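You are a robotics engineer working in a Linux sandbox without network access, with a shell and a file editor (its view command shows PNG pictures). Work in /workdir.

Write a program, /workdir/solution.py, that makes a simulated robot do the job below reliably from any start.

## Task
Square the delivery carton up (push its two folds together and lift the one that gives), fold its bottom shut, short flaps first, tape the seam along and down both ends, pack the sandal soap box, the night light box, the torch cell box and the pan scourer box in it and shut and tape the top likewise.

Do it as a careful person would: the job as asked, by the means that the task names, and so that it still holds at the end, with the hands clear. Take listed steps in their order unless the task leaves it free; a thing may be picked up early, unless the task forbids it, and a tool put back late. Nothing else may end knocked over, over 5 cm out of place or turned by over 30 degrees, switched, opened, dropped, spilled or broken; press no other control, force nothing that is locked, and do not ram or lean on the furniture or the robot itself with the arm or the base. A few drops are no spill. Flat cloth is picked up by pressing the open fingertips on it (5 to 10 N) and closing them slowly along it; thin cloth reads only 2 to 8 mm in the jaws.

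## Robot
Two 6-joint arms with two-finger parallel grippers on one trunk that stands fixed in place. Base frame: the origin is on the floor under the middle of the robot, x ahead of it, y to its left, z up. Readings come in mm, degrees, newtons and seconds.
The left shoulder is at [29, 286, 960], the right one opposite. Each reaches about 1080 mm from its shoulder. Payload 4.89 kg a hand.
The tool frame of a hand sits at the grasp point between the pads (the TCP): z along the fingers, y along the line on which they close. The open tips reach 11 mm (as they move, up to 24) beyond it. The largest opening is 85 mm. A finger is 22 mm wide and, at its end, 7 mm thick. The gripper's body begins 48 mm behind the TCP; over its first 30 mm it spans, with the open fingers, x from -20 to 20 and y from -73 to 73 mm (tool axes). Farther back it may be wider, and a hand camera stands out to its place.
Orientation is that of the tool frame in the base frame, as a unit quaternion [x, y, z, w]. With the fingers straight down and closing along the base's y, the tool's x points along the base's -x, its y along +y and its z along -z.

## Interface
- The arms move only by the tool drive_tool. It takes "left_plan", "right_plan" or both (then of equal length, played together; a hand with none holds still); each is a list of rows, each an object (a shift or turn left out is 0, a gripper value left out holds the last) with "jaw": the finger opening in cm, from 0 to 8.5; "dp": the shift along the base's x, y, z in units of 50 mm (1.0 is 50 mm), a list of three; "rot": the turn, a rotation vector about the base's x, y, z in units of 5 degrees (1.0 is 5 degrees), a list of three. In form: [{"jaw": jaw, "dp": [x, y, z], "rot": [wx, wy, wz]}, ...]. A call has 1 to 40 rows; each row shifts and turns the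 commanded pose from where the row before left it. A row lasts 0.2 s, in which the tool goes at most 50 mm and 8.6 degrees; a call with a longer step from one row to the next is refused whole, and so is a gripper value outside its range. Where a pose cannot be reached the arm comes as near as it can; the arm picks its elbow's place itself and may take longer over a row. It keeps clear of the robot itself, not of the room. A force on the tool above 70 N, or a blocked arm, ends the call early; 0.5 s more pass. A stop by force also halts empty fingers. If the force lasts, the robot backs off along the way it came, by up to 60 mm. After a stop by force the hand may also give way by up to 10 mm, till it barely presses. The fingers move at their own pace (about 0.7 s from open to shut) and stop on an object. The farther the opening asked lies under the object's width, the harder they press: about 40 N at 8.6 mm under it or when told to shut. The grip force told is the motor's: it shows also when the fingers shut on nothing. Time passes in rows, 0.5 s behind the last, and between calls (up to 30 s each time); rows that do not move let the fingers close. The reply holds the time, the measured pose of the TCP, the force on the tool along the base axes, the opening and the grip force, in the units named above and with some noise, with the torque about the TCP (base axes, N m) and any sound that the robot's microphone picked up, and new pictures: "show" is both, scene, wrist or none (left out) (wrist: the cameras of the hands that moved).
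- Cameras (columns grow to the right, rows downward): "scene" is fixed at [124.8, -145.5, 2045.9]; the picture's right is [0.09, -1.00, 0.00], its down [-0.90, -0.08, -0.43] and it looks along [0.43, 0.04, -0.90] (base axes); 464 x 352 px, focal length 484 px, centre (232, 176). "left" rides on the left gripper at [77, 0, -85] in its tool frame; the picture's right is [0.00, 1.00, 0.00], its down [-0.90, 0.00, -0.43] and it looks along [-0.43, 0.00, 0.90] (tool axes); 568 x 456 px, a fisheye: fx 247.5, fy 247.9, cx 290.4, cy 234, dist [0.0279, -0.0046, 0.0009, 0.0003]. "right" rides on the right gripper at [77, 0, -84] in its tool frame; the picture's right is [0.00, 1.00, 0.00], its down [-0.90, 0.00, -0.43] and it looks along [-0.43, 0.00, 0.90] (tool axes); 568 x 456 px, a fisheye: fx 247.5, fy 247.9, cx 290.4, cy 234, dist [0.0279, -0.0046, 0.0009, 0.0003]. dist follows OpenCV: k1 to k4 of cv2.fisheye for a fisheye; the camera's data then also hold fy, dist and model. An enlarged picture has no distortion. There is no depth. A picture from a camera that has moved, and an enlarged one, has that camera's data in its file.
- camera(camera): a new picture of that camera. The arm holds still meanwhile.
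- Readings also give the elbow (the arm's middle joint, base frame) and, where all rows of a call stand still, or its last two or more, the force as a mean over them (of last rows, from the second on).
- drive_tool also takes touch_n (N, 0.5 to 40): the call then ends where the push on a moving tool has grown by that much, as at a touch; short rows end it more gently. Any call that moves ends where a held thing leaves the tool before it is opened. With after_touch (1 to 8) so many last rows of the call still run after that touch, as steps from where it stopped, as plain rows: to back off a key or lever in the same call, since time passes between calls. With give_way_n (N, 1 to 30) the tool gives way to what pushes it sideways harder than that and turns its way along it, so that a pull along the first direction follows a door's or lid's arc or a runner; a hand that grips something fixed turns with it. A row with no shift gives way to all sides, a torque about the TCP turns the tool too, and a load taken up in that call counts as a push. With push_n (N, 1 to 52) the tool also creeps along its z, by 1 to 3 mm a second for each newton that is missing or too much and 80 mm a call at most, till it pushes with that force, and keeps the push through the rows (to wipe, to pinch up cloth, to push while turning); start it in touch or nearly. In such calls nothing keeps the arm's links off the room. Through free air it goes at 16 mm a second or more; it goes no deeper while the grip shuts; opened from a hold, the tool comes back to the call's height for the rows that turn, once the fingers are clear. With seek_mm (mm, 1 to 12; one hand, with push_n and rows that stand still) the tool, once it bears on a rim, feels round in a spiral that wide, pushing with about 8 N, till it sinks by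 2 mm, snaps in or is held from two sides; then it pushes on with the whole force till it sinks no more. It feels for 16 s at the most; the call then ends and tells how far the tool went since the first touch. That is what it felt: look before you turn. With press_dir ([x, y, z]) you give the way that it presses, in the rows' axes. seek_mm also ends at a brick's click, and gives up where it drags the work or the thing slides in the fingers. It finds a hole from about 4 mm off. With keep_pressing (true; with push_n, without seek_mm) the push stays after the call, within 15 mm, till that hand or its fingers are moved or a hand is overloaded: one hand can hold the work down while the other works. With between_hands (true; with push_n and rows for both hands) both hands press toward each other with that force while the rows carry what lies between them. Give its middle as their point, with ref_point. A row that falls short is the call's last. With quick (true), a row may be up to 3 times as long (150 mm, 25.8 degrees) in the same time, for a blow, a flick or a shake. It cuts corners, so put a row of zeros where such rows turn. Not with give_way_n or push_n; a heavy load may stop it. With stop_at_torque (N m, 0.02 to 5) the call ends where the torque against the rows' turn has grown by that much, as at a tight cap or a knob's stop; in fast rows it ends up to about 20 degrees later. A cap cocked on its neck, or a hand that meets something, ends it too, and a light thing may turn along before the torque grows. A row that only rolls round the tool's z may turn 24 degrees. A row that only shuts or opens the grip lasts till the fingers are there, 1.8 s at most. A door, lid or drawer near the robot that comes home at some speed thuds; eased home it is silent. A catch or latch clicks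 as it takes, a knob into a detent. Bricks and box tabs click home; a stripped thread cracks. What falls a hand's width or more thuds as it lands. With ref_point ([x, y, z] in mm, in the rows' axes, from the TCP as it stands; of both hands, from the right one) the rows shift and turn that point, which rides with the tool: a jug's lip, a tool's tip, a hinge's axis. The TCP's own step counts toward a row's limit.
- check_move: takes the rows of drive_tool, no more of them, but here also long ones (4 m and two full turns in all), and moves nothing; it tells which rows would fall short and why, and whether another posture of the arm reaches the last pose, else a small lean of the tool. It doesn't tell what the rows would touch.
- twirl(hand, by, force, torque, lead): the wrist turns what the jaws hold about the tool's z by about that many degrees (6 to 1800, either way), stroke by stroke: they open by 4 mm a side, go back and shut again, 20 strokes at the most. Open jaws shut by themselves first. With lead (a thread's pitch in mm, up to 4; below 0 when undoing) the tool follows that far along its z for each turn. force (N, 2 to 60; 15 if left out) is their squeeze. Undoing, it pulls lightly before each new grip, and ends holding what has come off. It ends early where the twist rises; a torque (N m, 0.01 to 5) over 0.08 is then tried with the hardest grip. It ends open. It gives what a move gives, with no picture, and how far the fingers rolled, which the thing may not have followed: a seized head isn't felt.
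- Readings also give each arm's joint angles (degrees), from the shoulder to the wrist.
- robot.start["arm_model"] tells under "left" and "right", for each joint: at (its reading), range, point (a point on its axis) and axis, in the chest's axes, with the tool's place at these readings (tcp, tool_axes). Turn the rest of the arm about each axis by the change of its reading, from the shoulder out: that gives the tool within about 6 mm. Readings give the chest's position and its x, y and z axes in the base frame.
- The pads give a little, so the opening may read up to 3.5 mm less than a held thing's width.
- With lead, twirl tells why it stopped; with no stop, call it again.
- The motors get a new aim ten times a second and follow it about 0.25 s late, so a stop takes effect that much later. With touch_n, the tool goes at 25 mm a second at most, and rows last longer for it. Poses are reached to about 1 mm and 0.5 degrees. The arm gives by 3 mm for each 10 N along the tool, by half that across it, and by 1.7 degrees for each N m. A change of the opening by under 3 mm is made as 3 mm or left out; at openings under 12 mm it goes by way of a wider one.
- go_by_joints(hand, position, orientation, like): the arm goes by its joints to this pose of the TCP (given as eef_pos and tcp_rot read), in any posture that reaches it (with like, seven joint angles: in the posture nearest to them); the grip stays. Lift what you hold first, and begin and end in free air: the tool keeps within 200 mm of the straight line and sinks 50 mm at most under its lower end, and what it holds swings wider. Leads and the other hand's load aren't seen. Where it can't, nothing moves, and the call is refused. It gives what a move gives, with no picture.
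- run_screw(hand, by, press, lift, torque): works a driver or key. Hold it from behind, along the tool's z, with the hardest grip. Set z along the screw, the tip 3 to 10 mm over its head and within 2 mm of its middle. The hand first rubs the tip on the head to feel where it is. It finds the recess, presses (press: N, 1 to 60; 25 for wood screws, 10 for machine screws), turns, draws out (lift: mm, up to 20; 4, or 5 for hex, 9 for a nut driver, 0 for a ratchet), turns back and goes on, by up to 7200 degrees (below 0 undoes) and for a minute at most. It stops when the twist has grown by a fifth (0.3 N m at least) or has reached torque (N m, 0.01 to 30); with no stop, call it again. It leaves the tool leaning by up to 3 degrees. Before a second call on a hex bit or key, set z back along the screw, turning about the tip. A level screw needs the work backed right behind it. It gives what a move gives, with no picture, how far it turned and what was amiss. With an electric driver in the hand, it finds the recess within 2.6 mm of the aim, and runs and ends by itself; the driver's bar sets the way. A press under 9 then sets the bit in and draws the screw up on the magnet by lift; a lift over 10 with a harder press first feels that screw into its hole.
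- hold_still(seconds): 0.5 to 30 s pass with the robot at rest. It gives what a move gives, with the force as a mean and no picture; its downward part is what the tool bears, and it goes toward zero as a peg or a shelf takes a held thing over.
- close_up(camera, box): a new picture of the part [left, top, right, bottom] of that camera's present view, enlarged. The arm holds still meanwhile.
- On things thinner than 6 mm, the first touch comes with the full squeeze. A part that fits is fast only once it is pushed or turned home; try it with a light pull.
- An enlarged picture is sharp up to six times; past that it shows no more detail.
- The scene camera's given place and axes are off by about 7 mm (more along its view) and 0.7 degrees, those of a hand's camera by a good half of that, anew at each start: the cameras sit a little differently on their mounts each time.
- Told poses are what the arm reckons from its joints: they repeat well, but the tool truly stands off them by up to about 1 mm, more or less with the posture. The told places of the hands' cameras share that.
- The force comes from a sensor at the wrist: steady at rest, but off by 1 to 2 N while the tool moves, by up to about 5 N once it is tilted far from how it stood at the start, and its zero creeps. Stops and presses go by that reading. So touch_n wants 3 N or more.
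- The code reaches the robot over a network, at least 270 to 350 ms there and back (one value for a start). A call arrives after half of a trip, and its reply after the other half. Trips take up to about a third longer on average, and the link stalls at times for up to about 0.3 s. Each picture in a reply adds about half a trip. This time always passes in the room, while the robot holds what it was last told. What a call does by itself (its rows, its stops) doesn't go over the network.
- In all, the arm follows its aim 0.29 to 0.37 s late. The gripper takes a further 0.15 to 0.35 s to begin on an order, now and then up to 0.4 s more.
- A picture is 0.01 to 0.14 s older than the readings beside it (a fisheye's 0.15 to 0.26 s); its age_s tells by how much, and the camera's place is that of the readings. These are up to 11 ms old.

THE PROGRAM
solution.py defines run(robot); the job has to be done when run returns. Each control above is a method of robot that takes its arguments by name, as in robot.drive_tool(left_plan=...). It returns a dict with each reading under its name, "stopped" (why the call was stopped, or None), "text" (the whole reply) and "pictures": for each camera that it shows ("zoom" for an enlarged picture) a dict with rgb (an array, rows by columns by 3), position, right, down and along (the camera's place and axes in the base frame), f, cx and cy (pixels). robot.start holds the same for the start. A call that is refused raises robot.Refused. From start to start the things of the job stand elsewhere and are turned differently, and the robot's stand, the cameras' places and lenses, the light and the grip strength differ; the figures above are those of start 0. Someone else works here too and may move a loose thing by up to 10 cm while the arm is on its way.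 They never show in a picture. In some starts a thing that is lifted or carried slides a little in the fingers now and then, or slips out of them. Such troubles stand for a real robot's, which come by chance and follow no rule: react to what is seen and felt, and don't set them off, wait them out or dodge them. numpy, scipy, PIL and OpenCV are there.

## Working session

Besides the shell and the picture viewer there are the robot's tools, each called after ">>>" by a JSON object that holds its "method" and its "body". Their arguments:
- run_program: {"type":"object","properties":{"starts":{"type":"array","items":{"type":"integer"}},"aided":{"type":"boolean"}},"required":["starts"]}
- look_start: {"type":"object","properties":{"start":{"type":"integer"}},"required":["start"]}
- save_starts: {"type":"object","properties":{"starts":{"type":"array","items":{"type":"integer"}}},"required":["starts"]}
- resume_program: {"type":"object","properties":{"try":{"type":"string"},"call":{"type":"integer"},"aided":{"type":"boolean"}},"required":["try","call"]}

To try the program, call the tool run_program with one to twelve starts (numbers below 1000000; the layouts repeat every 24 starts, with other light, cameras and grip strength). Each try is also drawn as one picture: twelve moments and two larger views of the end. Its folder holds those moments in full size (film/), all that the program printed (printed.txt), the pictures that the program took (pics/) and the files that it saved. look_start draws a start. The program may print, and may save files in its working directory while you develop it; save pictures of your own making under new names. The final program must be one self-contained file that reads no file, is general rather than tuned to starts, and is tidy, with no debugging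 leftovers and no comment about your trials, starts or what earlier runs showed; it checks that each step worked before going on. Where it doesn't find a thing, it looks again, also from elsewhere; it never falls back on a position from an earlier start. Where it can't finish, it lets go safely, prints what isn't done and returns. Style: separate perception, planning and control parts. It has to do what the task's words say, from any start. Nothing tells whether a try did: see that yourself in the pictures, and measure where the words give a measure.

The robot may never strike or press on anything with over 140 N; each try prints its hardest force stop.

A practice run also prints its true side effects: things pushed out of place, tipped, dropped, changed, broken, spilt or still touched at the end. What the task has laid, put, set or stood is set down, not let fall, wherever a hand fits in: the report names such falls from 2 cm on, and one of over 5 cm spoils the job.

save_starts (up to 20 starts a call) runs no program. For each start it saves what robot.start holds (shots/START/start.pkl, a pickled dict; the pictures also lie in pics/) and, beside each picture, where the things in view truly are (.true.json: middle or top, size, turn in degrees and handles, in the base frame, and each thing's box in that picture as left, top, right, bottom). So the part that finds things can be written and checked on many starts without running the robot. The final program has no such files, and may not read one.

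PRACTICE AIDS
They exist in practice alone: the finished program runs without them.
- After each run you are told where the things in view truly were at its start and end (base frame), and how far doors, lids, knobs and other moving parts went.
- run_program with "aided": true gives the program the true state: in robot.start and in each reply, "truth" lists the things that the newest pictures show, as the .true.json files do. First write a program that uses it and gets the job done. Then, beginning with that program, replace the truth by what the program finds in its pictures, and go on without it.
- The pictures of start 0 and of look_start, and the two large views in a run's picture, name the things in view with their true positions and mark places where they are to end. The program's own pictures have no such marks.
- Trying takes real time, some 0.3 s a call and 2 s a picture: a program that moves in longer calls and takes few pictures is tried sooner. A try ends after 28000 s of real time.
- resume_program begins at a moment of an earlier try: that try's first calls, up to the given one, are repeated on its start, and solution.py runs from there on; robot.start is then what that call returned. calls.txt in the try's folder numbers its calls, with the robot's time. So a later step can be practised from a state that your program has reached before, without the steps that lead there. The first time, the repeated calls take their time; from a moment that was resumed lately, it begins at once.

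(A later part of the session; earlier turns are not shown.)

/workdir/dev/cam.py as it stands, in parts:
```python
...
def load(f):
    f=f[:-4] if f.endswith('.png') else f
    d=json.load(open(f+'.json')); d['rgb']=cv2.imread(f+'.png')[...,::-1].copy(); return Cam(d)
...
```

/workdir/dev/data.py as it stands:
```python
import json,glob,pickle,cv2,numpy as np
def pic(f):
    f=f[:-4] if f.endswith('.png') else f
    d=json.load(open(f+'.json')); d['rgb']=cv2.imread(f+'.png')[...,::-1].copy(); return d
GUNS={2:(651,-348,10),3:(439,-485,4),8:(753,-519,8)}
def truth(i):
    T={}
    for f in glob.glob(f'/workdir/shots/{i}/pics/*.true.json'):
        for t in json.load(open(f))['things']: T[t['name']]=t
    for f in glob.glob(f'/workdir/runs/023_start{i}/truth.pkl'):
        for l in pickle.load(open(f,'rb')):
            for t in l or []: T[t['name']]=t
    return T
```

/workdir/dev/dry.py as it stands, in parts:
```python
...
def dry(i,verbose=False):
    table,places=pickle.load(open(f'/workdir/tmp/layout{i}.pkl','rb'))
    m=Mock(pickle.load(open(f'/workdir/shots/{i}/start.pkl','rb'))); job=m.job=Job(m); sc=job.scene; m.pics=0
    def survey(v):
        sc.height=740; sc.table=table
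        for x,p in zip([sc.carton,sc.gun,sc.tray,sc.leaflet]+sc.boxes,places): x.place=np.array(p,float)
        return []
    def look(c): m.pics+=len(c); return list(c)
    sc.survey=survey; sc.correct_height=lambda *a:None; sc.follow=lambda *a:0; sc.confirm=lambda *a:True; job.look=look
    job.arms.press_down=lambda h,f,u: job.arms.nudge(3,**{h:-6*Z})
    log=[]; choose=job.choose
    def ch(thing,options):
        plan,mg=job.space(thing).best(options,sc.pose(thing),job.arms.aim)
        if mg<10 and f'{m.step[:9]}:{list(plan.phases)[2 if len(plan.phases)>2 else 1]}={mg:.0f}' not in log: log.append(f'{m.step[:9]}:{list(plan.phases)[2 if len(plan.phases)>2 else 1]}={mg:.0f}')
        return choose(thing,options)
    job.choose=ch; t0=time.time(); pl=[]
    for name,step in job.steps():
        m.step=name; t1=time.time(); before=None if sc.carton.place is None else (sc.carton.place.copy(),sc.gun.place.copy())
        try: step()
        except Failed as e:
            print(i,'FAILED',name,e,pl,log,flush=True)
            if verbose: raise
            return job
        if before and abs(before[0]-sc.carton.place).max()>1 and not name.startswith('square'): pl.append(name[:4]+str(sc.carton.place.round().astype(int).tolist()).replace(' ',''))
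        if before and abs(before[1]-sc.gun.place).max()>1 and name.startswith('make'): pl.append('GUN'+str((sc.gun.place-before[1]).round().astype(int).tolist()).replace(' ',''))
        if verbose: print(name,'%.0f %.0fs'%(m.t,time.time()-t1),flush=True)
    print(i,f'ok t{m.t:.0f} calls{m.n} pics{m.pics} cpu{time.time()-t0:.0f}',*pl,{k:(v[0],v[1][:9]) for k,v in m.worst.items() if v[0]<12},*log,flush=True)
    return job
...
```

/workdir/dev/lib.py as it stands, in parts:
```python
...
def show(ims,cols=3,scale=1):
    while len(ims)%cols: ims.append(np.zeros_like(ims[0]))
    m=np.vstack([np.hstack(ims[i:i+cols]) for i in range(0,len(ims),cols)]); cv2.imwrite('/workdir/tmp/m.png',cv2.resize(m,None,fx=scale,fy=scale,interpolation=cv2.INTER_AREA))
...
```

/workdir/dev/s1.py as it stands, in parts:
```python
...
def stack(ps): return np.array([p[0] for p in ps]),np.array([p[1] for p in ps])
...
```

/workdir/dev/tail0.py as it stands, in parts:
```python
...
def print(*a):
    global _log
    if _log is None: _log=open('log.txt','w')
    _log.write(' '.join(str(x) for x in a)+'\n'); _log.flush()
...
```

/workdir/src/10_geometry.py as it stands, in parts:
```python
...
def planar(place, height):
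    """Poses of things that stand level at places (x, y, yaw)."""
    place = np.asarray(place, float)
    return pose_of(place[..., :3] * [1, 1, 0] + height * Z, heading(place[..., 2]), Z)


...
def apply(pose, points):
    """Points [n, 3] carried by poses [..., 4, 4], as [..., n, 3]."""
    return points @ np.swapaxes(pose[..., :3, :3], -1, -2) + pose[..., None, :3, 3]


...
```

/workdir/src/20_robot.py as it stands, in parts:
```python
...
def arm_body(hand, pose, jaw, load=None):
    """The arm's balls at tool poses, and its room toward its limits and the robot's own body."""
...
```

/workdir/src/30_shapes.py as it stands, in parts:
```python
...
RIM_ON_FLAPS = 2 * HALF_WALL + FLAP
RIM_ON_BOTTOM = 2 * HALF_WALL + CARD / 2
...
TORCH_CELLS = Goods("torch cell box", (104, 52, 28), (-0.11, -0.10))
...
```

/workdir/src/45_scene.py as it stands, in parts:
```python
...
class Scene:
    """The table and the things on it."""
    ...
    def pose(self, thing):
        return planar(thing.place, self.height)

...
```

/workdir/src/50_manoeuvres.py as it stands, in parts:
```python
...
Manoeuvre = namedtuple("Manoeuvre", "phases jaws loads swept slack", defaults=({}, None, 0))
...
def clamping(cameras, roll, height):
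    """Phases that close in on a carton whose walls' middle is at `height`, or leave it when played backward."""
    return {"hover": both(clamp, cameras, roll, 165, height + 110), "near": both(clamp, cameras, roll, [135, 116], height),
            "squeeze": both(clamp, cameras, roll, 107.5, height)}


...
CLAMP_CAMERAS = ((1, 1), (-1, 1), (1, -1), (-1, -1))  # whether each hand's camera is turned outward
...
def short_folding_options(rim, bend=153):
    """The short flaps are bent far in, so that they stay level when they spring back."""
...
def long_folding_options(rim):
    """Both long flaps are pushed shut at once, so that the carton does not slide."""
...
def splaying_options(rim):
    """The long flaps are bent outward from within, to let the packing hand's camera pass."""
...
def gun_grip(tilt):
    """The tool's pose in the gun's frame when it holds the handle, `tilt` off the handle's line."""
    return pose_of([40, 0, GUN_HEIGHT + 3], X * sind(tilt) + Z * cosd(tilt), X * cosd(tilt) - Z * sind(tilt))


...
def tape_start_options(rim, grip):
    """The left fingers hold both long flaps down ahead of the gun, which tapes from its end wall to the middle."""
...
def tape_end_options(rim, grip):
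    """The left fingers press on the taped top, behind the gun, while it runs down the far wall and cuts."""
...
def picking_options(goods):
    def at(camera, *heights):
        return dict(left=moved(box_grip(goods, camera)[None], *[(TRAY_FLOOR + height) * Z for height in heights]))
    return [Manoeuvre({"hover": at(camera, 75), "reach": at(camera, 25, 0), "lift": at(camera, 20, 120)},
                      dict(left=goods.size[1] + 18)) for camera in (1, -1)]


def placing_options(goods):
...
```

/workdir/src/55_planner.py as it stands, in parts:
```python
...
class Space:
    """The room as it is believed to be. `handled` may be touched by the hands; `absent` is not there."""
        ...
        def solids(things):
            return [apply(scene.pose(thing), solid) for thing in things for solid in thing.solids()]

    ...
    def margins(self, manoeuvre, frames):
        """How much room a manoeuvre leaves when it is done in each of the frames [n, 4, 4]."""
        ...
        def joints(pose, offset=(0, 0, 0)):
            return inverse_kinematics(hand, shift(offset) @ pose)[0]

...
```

```bash
cd /workdir && cat > tmp/cl2.py <<'EOF'
exec(open('/workdir/dev/lib.py').read())
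sc=Scene(); sc.height=740
sp=Space(sc)
def best(options,frames):
    M=np.array([sp.margins(o,frames) for o in options]); return M.max(0)
xs=np.arange(400,801,50); grip=gun_grip(45)
def cl(h,rolls): return [Manoeuvre(clamping(c,r,h),dict(left=70,right=70)) for c in CLAMP_CAMERAS for r in rolls]
for rim,cls in ((RIM_ON_FLAPS,cl(126,(25,45))),(RIM_ON_BOTTOM,cl(52,(-20,0)))):
  S=[cls,short_folding_options(rim),long_folding_options(rim),tape_start_options(rim,grip),tape_end_options(rim,grip)]
  if rim==RIM_ON_BOTTOM: S+=[placing_options(TORCH_CELLS)]
  for y in (-350,-250,-150,-50):
    print('rim',rim,'y',y, xs)
    for yaw in (-90,-80,-70,-60,-50,-40,-30):
        F=planar(np.array([(x,y,yaw) for x in xs],float),740)
        M=np.array([best(o,F) for o in S])
        print('  ',yaw,' '.join('%4d%s'%(min(m.min(),99),'cslteP'[m.argmin()]) for m in M.T),'|',' '.join('%4d'%min(99,m[1:].min()) for m in M.T))
EOF
OMP_NUM_THREADS=1 python3 tmp/cl2.py
```

```text
rim 177.0 y -350 [400 450 500 550 600 650 700 750 800]
   -90  -45t  -36e  -34e  -56e  -59e  -56e  -78e -115e -154e |  -45  -36  -34  -56  -59  -56  -78 -115 -154
   -80  -44t  -31e  -39e  -43e  -46e  -48e  -53e  -87e -126e |  -44  -31  -39  -43  -46  -48  -53  -87 -126
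   -70  -31e  -20e   -7e  -27e  -30e  -33e  -48c  -63c -109c |  -31  -20   -7  -27  -30  -33  -48  -62 -100
   -60  -21e   -2e   18e   15e  -19e  -48c  -59c -106c -154c |  -21   -2   18   15  -19  -21  -48  -48  -84
   -50  -70e  -19e   15e   19e    0c  -48c  -95c -143c -191c |  -70  -19   15   19   15  -12  -48  -48  -80
   -40 -163e -162e  -47e  -18e  -48c  -76c -124c -172c -221c | -163 -162  -47  -18   -2   13  -48  -48  -74
   -30 -166e -181e -191e -214e  -62e  -97c -146c -195c -244c | -166 -181 -191 -214  -62  -22  -48  -49  -80
rim 177.0 y -250 [400 450 500 550 600 650 700 750 800]
   -90  -49t  -36e  -36e  -46e  -58e  -63e  -66e  -66e  -99e |  -49  -36  -36  -46  -58  -63  -66  -66  -99
   -80  -36e  -36e  -38e  -36e  -34e  -48e  -51e  -59e  -69e |  -36  -36  -38  -36  -34  -48  -51  -59  -69
   -70  -36e  -31e  -23e  -14e  -35e  -40e  -44e  -48c  -86c |  -36  -31  -23  -14  -35  -40  -44  -48  -64
   -60  -30e  -19e   -5e    9e   16e    7c  -48c  -87c -136c |  -30  -19   -5    9   16   15  -29  -48  -49
   -50  -19e    0e   21e   42e   14c  -48c  -81c -130c -178c |  -19    0   21   42   42   15   13  -20  -48
   -40    0e   22e   29e   28c  -48c  -68c -117c -165c -214c |    0   22   29   39   50   41   15  -48  -60
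   -30  -94e  -42e  -11e   -5e  -48c  -96c -145c -194c -243c |  -94  -42  -11   -5    7   24    9  -48  -81
rim 177.0 y -150 [400 450 500 550 600 650 700 750 800]
   -90  -72t  -32e  -36e  -42e  -53e  -60e  -69e  -66e  -66e |  -72  -32  -36  -42  -53  -60  -69  -66  -66
   -80  -34e  -36e  -36e  -35e  -31e  -41e  -64e  -63e  -65e |  -34  -36  -36  -35  -31  -41  -64  -63  -65
   -70  -36e  -35e  -31e  -26e  -30e  -36e  -35e  -48c  -72c |  -36  -35  -31  -26  -30  -36  -35  -48  -52
   -60  -34e  -28e  -18e   -7e    3e   -4e  -48c  -78c -126c |  -34  -28  -18   -7    3   -4  -31  -40  -48
   -50  -25e  -12e    2e   18e   18c  -48c  -77c -126c -175c |  -25  -12    2   18   34   29   22    3  -48
   -40   -8e   10e   32e   25c  -48c  -70c -119c -167c -216c |   -8   10   32   53   53   45   20  -48  -68
   -30   16e   41e   38c  -48c  -57c -105c -153c -202c -250c |   16   41   47   53   53   40  -16  -48  -92
rim 177.0 y -50 [400 450 500 550 600 650 700 750 800]
   -90  -45e  -53e  -57e  -57e  -53e  -56e  -61e  -64e  -59e |  -45  -53  -57  -57  -53  -56  -61  -64  -59
   -80  -31e  -34e  -36e  -36e  -39e  -44e  -54e  -65e  -69e |  -31  -34  -36  -36  -39  -44  -54  -65  -69
   -70  -50e  -37e  -35e  -32e  -26e  -20e  -27e  -48c  -67c |  -50  -37  -35  -32  -26  -20  -27  -47  -63
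   -60  -35e  -38e  -41e  -26e  -28e  -24e  -48c  -78c -127c |  -35  -38  -41  -26  -28  -24  -35  -37  -48
   -50  -28e  -19e   -8e    3e   12c  -48c  -83c -132c -180c |  -28  -19   -8    3   15   11    5  -48  -57
   -40  -20c   -4c   14c   12c  -48c  -82c -130c -179c -227c |  -13    1   17   34   51   44    1  -48  -86
   -30   -3c    6c   16c  -48c  -76c -123c -171c -219c -266c |   10   31   53   53   53   17  -48  -69 -113
rim 103.7 y -350 [400 450 500 550 600 650 700 750 800]
   -90  -53t  -36e  -48P  -48e  -62P  -88P -116P -145P -176P |  -53  -36  -48  -48  -62  -88 -116 -145 -176
   -80  -51t  -48P  -48P  -48P  -72P  -98P -126P -156P -187P |  -51  -48  -48  -48  -72  -98 -126 -156 -187
   -70  -34t  -48P  -48P  -57P  -82P -108P -136P -166P -197P |  -34  -48  -48  -57  -82 -108 -136 -166 -197
   -60  -21e  -48P  -48P  -66P  -91P -117P -146P -176P -207P |  -21  -48  -48  -66  -91 -117 -146 -176 -207
   -50  -57e  -48P  -48P  -63P  -92P -123P -154P -184P -216P |  -57  -48  -48  -63  -92 -123 -154 -184 -216
   -40 -210e -206e  -67e  -54P  -83P -114P -146P -180P -215P | -210 -206  -67  -54  -83 -114 -146 -180 -215
   -30 -221e -346e -354e -359e -125e -104P -137P -170P -206P | -221 -346 -354 -359 -125 -104 -137 -170 -206
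rim 103.7 y -250 [400 450 500 550 600 650 700 750 800]
   -90  -54t  -36e  -36e  -36e  -47e  -62e  -66e  -71P -104P |  -54  -36  -36  -36  -47  -62  -66  -71 -104
   -80  -36e  -36e  -33e  -29e  -34e  -48P  -55e  -81P -115P |  -36  -36  -33  -29  -34  -48  -55  -81 -115
   -70  -36e  -31e  -23e  -14e  -14e  -48P  -60P  -92P -125P |  -36  -31  -23  -14  -14  -48  -60  -92 -125
   -60  -30e  -19e   -5e    9e  -48P  -48P  -70P -102P -135P |  -30  -19   -5    9  -48  -48  -70 -102 -135
   -50  -19e    0e   21e   12P  -48P  -48P  -79P -111P -144P |  -19    0   21   12  -48  -48  -79 -111 -144
   -40  -16e   -8e    5e   19e  -48P  -48P  -78P -114P -151P |  -16   -8    5   19  -48  -48  -78 -114 -151
   -30  -99e  -54e  -38e  -15e    0e  -48c  -68P -110c -160c |  -99  -54  -38  -15    0  -48  -68 -104 -142
rim 103.7 y -150 [400 450 500 550 600 650 700 750 800]
   -90  -75t  -33e  -36e  -43e  -47e  -47e  -62e  -68e  -65e |  -75  -33  -36  -43  -47  -47  -62  -68  -65
   -80  -34e  -36e  -36e  -35e  -31e  -27e  -42e  -65e  -65e |  -34  -36  -36  -35  -31  -27  -42  -65  -65
   -70  -36e  -35e  -31e  -25e  -18e  -24e  -35e  -48P  -58P |  -36  -35  -31  -25  -18  -24  -35  -48  -58
   -60  -34e  -28e  -18e   -7e    3e    7e   -7e  -48P  -68P |  -34  -28  -18   -7    3    7   -7  -48  -68
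   -50  -25e  -12e    2e   18e   34e   25P  -48P  -48P  -78P |  -25  -12    2   18   34   25  -48  -48  -78
   -40   -8e   10e   21c   35c   35c   21P  -48c  -56c -106c |   -8   10   32   53   53   21  -48  -51  -87
   -30    8e   15e   22c   29c   35c  -48c  -57c -106c -155c |    8   15   27   38   53   30  -48  -48  -84
rim 103.7 y -50 [400 450 500 550 600 650 700 750 800]
   -90  -28e  -37e  -46e  -56e  -57e  -58e  -57e  -63e  -65e |  -28  -37  -46  -56  -57  -58  -57  -63  -65
   -80  -34e  -34e  -36e  -36e  -41e  -45e  -46e  -51e  -64e |  -34  -34  -36  -36  -41  -45  -46  -51  -64
   -70  -55e  -36e  -35e  -32e  -30e  -28e  -25e  -27e  -49e |  -55  -36  -35  -32  -30  -28  -25  -27  -49
   -60  -43c  -39e  -26e  -18e  -12e   -9e  -10e  -24e  -48P |  -35  -39  -26  -18  -12   -9  -10  -24  -48
   -50  -28e  -19e   -8e    3e   15e   15e   15e    5c  -48c |  -28  -19   -8    3   15   15   15   10  -48
   -40  -13e    1e   13c   33c   45c   42c  -48c  -56c -105c |  -13    1   17   34   51   53   31  -48  -59
   -30   10e   18c   20c   24c   31c  -48c  -62c -111c -160c |   10   31   53   53   53   48    4  -48  -86
```

```bash
cd /workdir && cat > tmp/lay.py <<'EOF'
exec(open('/workdir/dev/lib.py').read())
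ims=[]
for i in range(24):
    table,places=pickle.load(open(f'/workdir/tmp/layout{i}.pkl','rb'))
    sc=Scene(); sc.height=740
    im=np.full((300,400,3),255,np.uint8)
    def P(p): return np.stack([(600-p[...,1])/4, 300-(p[...,0]-100)/4],-1).astype(np.int32)
    cv2.polylines(im,[P(apply(table[0],np.array([(-1,-1,0),(1,-1,0),(1,1,0),(-1,1,0)])*[*table[1],0]))],True,(150,150,150))
    for x,p,c in zip([sc.carton,sc.gun,sc.tray,sc.leaflet]+sc.boxes,places,[(40,120,180),(0,0,220),(200,120,0),(100,100,100)]+[(0,150,0)]*4):
        x.place=np.array(p,float)
        for s in x.solids(): cv2.polylines(im,[cv2.convexHull(P(apply(sc.pose(x),s)))],True,c)
    cv2.polylines(im,[P(apply(planar([575,-150,-40],0),np.array([(-1,-1,0),(1,-1,0),(1,1,0),(-1,1,0)])*[114,78,0]))],True,(255,0,255))
    for y in (420,-420): cv2.circle(im,tuple(map(int,P(np.array([110,y])))),5,(0,0,0),-1)
    cv2.putText(im,str(i),(5,20),0,.7,(0,0,0),2); cv2.rectangle(im,(0,0),(399,299),(0,0,0)); ims.append(im)
show(ims,5,0.95)
EOF
python3 tmp/lay.py
```

```text
(no output)
```

View /workdir/tmp/m.png

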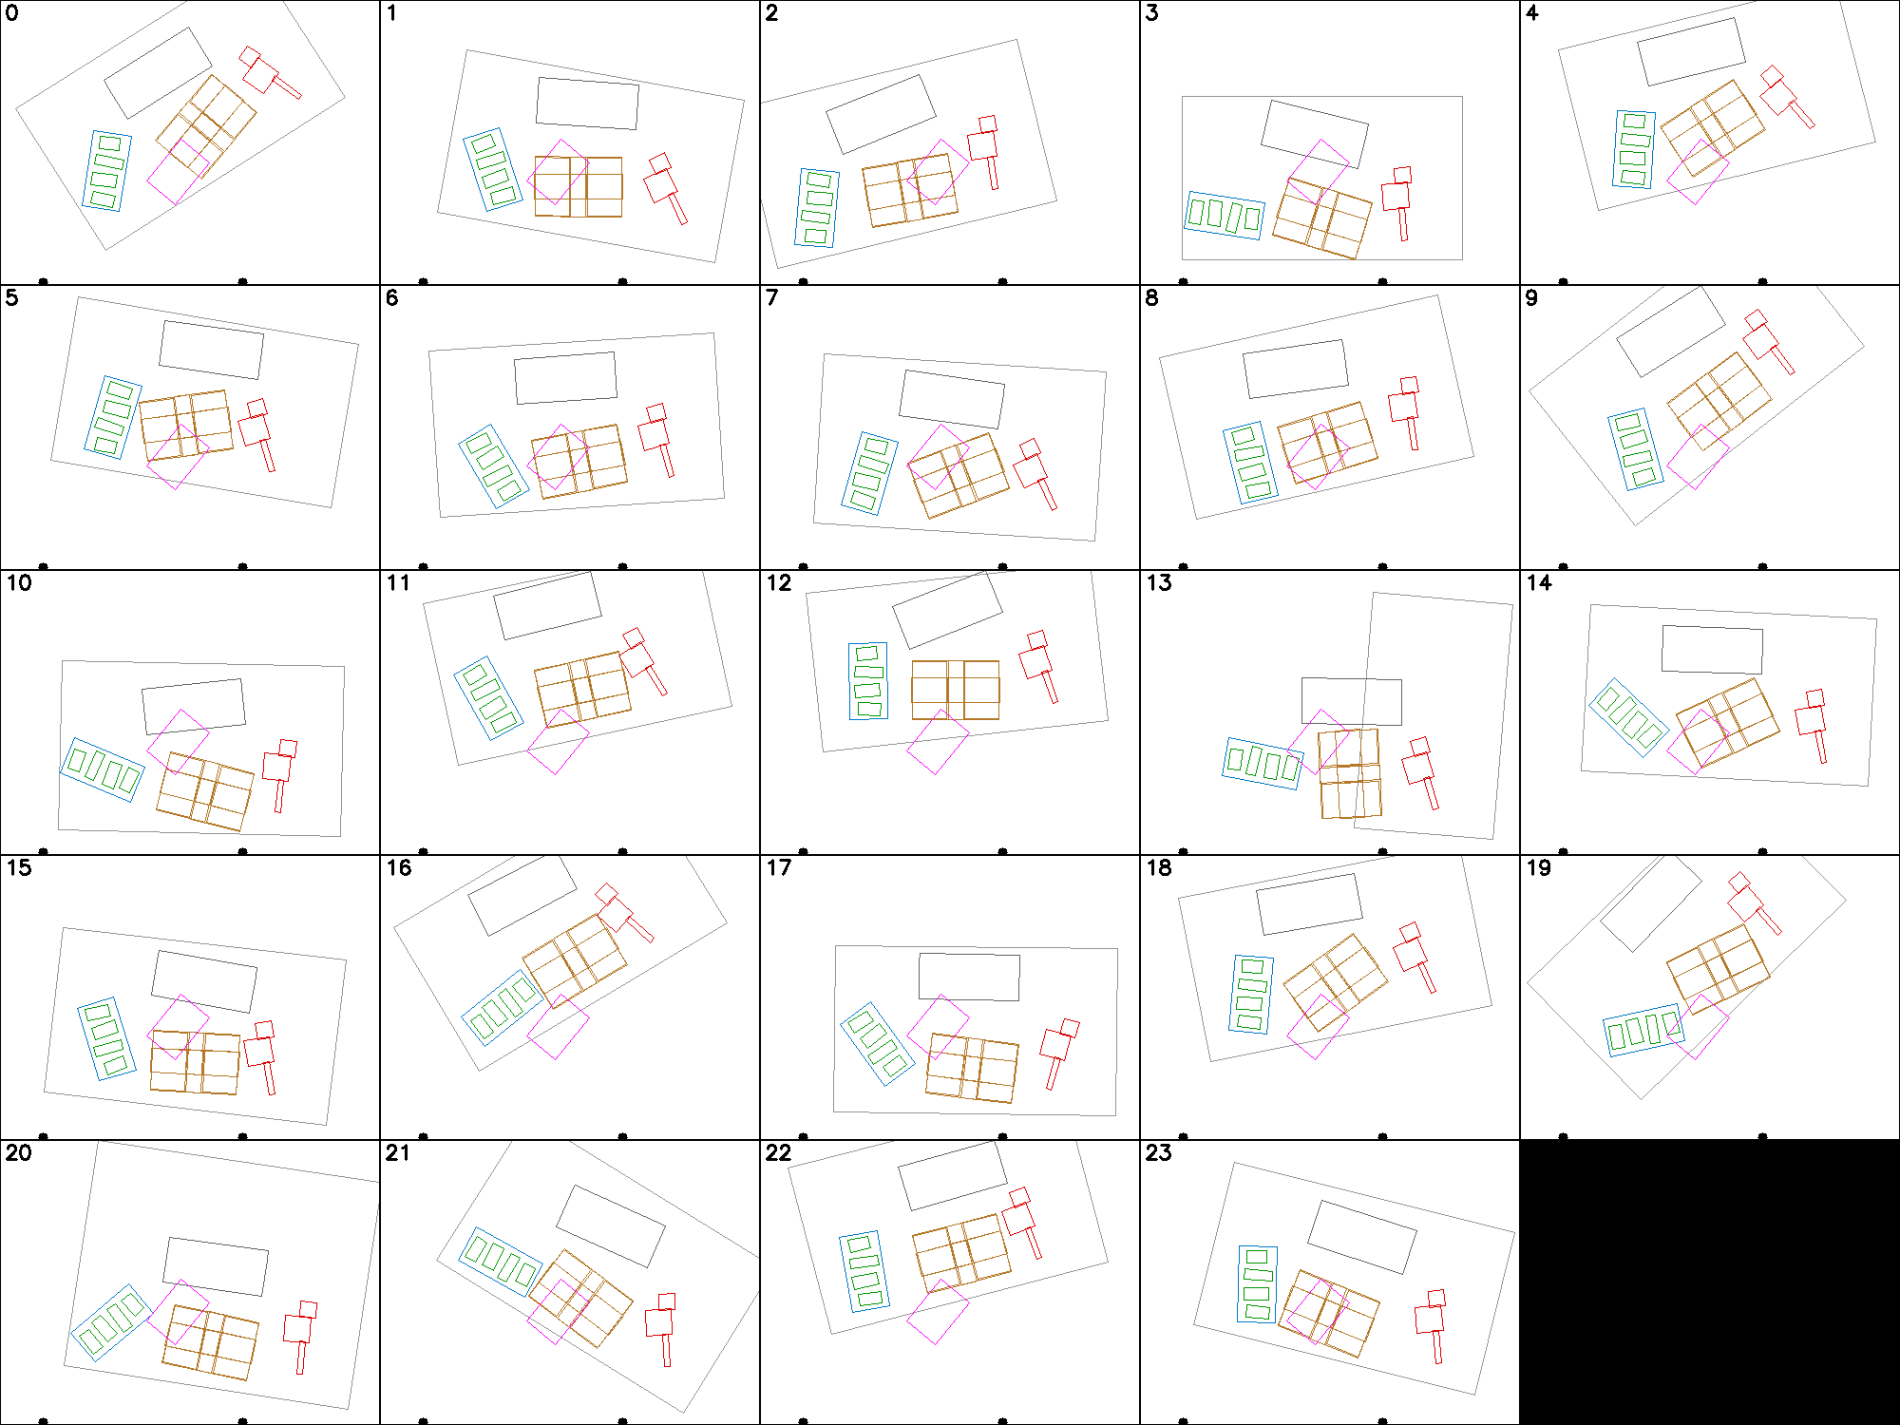

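```bash
cd /workdir && cat > tmp/cl2.py <<'EOF'
exec(open('/workdir/dev/lib.py').read())
sc=Scene(); sc.height=740
sp=Space(sc)
def best(options,frames):
    M=np.array([sp.margins(o,frames) for o in options]); return M.max(0)
xs=np.arange(400,801,50); grip=gun_grip(45)
def cl(h,rolls): return [Manoeuvre(clamping(c,r,h),dict(left=70,right=70)) for c in CLAMP_CAMERAS for r in rolls]
def table(S,ys=(-250,-150,-50),yaws=(-70,-60,-50,-40,-30,-20)):
  for name,o in S.items():
    print(name, xs)
    for yaw in yaws:
        print('  ',yaw,' | '.join(''.join('%4d'%np.clip(m,-99,99) for m in best(o,planar(np.array([(x,y,yaw) for x in xs],float),740))) for y in ys))
if __name__=='__main__':
  rim=RIM_ON_FLAPS
  table(dict(c126=cl(126,(-50,-25,0,25)),c52=cl(52,(-50,-25,0,25)),short=short_folding_options(rim),long=long_folding_options(rim),ts=tape_start_options(rim,grip),te=tape_end_options(rim,grip),place=placing_options(TORCH_CELLS),splay=splaying_options(RIM_ON_BOTTOM)))
EOF
OMP_NUM_THREADS=1 python3 tmp/cl2.py
```

```text
c126 [400 450 500 550 600 650 700 750 800]
   -70   94  99  99  99  99  99  99  97  57 |   55  79  99  99  99  99  99  99  78 |   25  54  83  94  99  99  99  96  92
   -60   88  99  99  99  99  99  79  75  33 |   37  54  77  99  99  99  99  60  59 |    0  27  53  79  84  92  99  69  50
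   -50   66  94  99  99  99  80  57  11 -48 |   56  64  75  87  99  88  78  37 -48 |   11  18  26  51  69  86  62  54   5
   -40   73  77  96  84  66  44  -9 -49 -96 |   54  76  79  80  80  65  18 -48 -78 |   24  31  40  54  71  75  29 -48 -68
   -30   58  71  78  61  23 -48 -54 -99 -99 |   59  64  84  78  30   7 -48 -89 -99 |   43  59  66  74  36  11 -48 -85 -99
   -20   20  25  30  10 -32 -50 -98 -99 -99 |   76  83  48  34 -24 -48 -92 -99 -99 |   60  63  39  23 -11 -48 -95 -99 -99
c52 [400 450 500 550 600 650 700 750 800]
   -70   37  64  70  70  70  70  70  49  49 |   38  49  70  70  70  70  70  69  49 |   18  45  49  67  70  70  70  70  49
   -60   29  35  35  49  49  54  49  49   4 |   20  35  59  70  70  70  56  49  25 |  -22   6  34  49  70  70  62  49  36
   -50   20  28  35  35  49  49  40   5 -48 |   20  22  35  35  49  49  49  10   2 |  -14  -3   9  35  57  50  49  17   3
   -40   22  21  32  47  35  35  10 -48 -83 |    9  20  25  35  42  49   7 -48 -65 |   -2   3  13  33  37  49   5 -48 -56
   -30   15  26  24  34  35   8 -48 -89 -99 |   15  24  22  29  30  16 -48 -76 -99 |   15  18  20  24  23  11 -48 -73 -99
   -20   13  35  32  29   4 -48 -85 -99 -99 |   13  32  28  24   4 -48 -79 -99 -99 |   13  27  24  17 -16 -48 -82 -99 -99
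short [400 450 500 550 600 650 700 750 800]
   -70   53  53  53  53  53  53  42   8 -48 |   53  53  53  53  53  53  53  53  20 |   53  53  53  53  53  53  53  51   7
   -60   53  53  53  53  53  53  51  17 -48 |   53  53  53  53  53  53  53  33 -48 |   53  53  53  53  53  53  53  18 -48
   -50   53  53  53  53  53  53  53   9 -48 |   53  53  53  53  53  53  47   3 -48 |   53  53  53  53  53  53  30 -48 -57
   -40   53  53  53  53  53  53  29 -48 -60 |   53  53  53  53  53  53  20 -48 -68 |   53  53  53  53  53  44   1 -48 -86
   -30   40  40  41  41  41  41   9 -48 -81 |   53  53  53  53  53  40 -16 -48 -92 |   53  53  53  53  53  17 -48 -69 -99
   -20   29  29  29  29  29  29 -48 -52 -98 |   48  46  44  43  42  20 -48 -67 -99 |   53  53  53  53  35 -48 -48 -92 -99
long [400 450 500 550 600 650 700 750 800]
   -70   66  66  66  66  66  66  26 -48 -64 |   66  66  66  66  66  66  57  14 -48 |   66  66  66  66  66  66  66  57  11
   -60   66  66  66  66  66  66  31 -48 -49 |   66  66  66  66  66  66  66  43   0 |   66  66  66  66  66  66  66  66  40
   -50   66  66  66  66  66  66  57  17 -48 |   66  66  66  66  66  66  66  66  27 |   66  66  66  66  66  66  66  66  22
   -40   45  54  47  54  59  64  66  40   0 |   66  66  66  66  66  66  66  48   4 |   66  66  66  66  66  66  66  33 -48
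   -30   35  41  33  25  29  33  36  25 -48 |   66  58  60  62  63  64  63  19 -48 |   66  66  66  66  66  66  45   2 -48
   -20   34  37  37  28   1   4   7   1 -48 |   43  34  31  32  33  34  34 -48 -52 |   66  66  66  66  65  59  16 -48 -70
ts [400 450 500 550 600 650 700 750 800]
   -70   -3  45  71  71  71  71  71  71  71 |   32  71  71  71  71  71  71  71  71 |   51  71  71  71  71  71  71  71  71
   -60    0  49  71  71  71  71  71  71  71 |   51  71  71  71  71  71  71  71  71 |   69  71  71  71  71  71  71  71  71
   -50   13  59  71  71  71  71  71  71  48 |   55  71  71  71  71  71  71  71  63 |   69  71  71  71  71  71  71  71  64
   -40   31  71  71  71  71  71  71  40 -38 |   61  71  71  71  71  71  71  55   8 |   69  71  71  71  71  71  71  57  10
   -30   52  71  71  71  71  71  34 -48 -56 |   71  71  71  71  71  71  48   2 -48 |   71  71  71  71  71  71  49   3 -48
   -20   44  58  71  71  71  31 -48 -58 -99 |   71  71  71  71  71  43  -9 -48 -94 |   71  71  71  71  71  42 -16 -49 -96
te [400 450 500 550 600 650 700 750 800]
   -70  -36 -31 -23 -14 -35 -40 -44 -46 -56 |  -36 -35 -31 -26 -30 -36 -35 -48 -52 |  -50 -37 -35 -32 -26 -20 -27 -47 -63
   -60  -30 -19  -5   9  16  15 -29 -31 -48 |  -34 -28 -18  -7   3  -4 -31 -40 -42 |  -35 -38 -41 -26 -28 -24 -35 -37 -36
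   -50  -19   0  21  42  42  15  13 -20 -21 |  -25 -12   2  18  34  29  22  15 -26 |  -28 -19  -8   3  15  11   5  -6 -21
   -40    0  22  29  39  50  41  15   5 -12 |   -8  10  32  54  57  45  43  15  10 |  -13   1  17  34  51  57  31  30  15
   -30  -94 -42 -11  -5   7  24  31  15  -4 |   16  41  47  54  64  57  50  42  15 |   10  31  53  75  88  64  57  47  37
   -20  -99 -99 -99 -68 -43 -12  12  18  15 |   10   5   4  10  21  37  56  50  27 |   44  62  66  71  79  89  60  57  50
place [400 450 500 550 600 650 700 750 800]
   -70   84  72  49  25  -5 -48 -60 -92 -99 |   84  84  84  84  75  44  11 -48 -58 |   84  84  84  84  84  84  77  40   2
   -60   84  63  40  16 -48 -48 -70 -99 -99 |   84  84  84  84  65  34   1 -48 -68 |   84  84  84  84  84  84  67  30 -48
   -50   84  69  41  12 -48 -48 -79 -99 -99 |   84  84  84  84  56  25 -48 -48 -78 |   84  84  84  84  84  84  57  20 -48
   -40   84  79  51  21 -48 -48 -78 -99 -99 |   84  84  84  84  57  21 -48 -51 -87 |   84  84  84  84  84  84  48  11 -48
   -30   84  84  61  31   0 -48 -68 -99 -99 |   84  84  84  84  66  30 -48 -48 -84 |   84  84  84  84  84  84  48   8 -48
   -20   84  84  72  41   9 -48 -58 -94 -99 |   84  84  84  84  76  40   3 -48 -74 |   84  84  84  84  84  84  58  17 -48
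splay [400 450 500 550 600 650 700 750 800]
   -70   74  74  74  74  74  74  74  51   5 |   74  74  74  74  74  74  74  43 -25 |   74  74  74  74  74  74  74  74  38
   -60   74  74  74  74  74  74  74  27 -48 |   74  74  74  74  74  74  74  65  22 |   74  74  74  74  74  74  74  74  60
   -50   74  74  74  74  74  74  74  35 -48 |   74  74  74  74  74  74  74  74  43 |   74  74  74  74  74  74  74  73  28
   -40   74  74  74  74  74  74  74  55  15 |   74  74  74  74  74  74  74  60  14 |   74  74  74  74  74  74  74  42 -12
   -30   74  74  74  74  74  68  43  42 -27 |   74  74  74  74  74  74  74  33 -48 |   74  74  74  74  74  74  58  13 -48
   -20   55  54  53  52  52  44  14  14 -48 |   74  74  74  74  74  41  41   8 -48 |   74  74  74  74  74  72  31 -48 -58
```

```bash
cd /workdir && cat > tmp/pk.py <<'EOF'
exec(open('/workdir/dev/lib.py').read())
for i in range(24):
    table,places=pickle.load(open(f'/workdir/tmp/layout{i}.pkl','rb'))
    sc=Scene(); sc.height=740; sc.table=table
    for x,p in zip([sc.carton,sc.gun,sc.tray,sc.leaflet]+sc.boxes,places): x.place=np.array(p,float)
    out=[]
    for b in sc.boxes:
        g=b.parts[0][0]; sp=Space(sc,b); plan,m=sp.best(picking_options(g),sc.pose(b))
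        P=np.vstack([ph['left'] for ph in plan.phases.values()]); B=arm_body('left',P,g.size[1]+18)
        k=B.room.argmin()
        out.append('%s %3d room %3d'%(b.place.round().astype(int),m,B.room.min())+(' q%s'%B.joints[k].round() if B.room.min()<15 else ''))
    print(i,' | '.join(out))
EOF
OMP_NUM_THREADS=1 python3 tmp/pk.py
```

```text
0 [541 161  83]   7 room 179 | [618 141  78]  11 room 180 | [697 138  84]  10 room 180 | [461 166  78]  10 room 132
1 [548 114 111]   7 room 190 | [624 131 106]  11 room 187 | [695 163 111]  10 room 177 | [475  81 106]  10 room 189
2 [464 348  87]   4 room  77 | [386 366  82]  12 room  34 | [305 365  87] -12 room -12 q[  -8.   -1.  161.  162.  100. -101.] | [541 352  81]   8 room 131
3 [402 284  -6]   5 room  83 | [382 205 -13]  11 room  96 | [378 127  -6]   9 room  55 | [406 362 170]   9 room  13 q[-17.   7. 155. 170.  86. 154.]
4 [633 126  89]   7 room 181 | [710 113  83]  11 room 161 | [789 117  87]   9 room  93 | [553 123  83]  11 room 181
5 [778 108  76]   6 room 124 | [704 139  71]  14 room 194 | [623 154  78]  13 room 215 | [855  96  71]   9 room  41
6 [571 136 123]   6 room 147 | [498 104 118]  11 room 194 | [434  58 122]  10 room  95 | [634 185 117]  10 room 195
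7 [471 152  77]   6 room 142 | [544 122  73]  11 room 180 | [621 109  78]   9 room 180 | [394 165  71]  10 room  97
8 [512 128 106]   6 room 187 | [591 139 100]  11 room 185 | [664 167 107]   9 room 185 | [437 101 102]  10 room 159
9 [649 119 107]   4 room 214 | [570 106 103]  14 room 182 | [493  77 107]  13 room 146 | [722 147 103]   8 room 206
10 [437 129 159]   4 room 152 | [476 200 155]  11 room 151 | [498 276 159]  10 room 144 | [415  55 -25]   8 room 175
11 [719 124 122]   3 room 135 | [794 156 117]  11 room  80 | [857 201 122]   8 room  37 | [658  79 117]   6 room 164
12 [792 148  93]   5 room  99 | [870 141  89]  11 room  27 | [948 150  94] -48 room -48 q[ 11.  81.   0.  78. 100. -74.] | [714 139  88]   9 room 166
13 [472  45 171]   5 room 204 | [495 120 167]  11 room 188 | [502 198 172]  10 room 165 | [465 -33 166]   9 room 225
14 [648 116 138]   5 room 187 | [708 167 134]  11 room 154 | [756 228 139]   9 room 131 | [600  54 133]   9 room 192
15 [563 158 -71]   6 room 159 | [486 143 -75]  11 room 120 | [414 113 -70]   9 room  90 | [636 188 -76]  10 room 202
16 [634 115  41]   6 room 185 | [677  50  37]  11 room 185 | [732  -6  42]  10 room 116 | [578 171  36]  10 room 173
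17 [538 123 -52]   6 room 117 | [470  84 -56]  11 room 107 | [411  32 -51]  10 room  49 | [597 175 -57]   9 room 166
18 [674 140  87]   5 room 181 | [751 126  83]  11 room 132 | [830 127  88]  11 room  60 | [596 139  82]   8 room 180
19 [558 117  14]   6 room 108 | [566  39  10]  11 room 119 | [590 -36  15]  10 room 160 | [534 192   9]   9 room  58
20 [507 161  42]   6 room 139 | [551  96  38]  11 room 184 | [607  41  43]  10 room 182 | [451 216  37]   9 room  87
21 [807 123 -27]   6 room  34 | [762  59 -31]  11 room  28 | [731 -13 -26]   9 room  51 | [839 195 -32]  10 room  78
22 [707 156 102]   5 room 171 | [786 161  98]  11 room 103 | [861 182 103]   9 room  40 | [632 135  97]   9 room 183
23 [653 111  90]   5 room 182 | [731 101  86]  11 room 135 | [809 107  91]  10 room  68 | [575 105  85]   9 room 181
```

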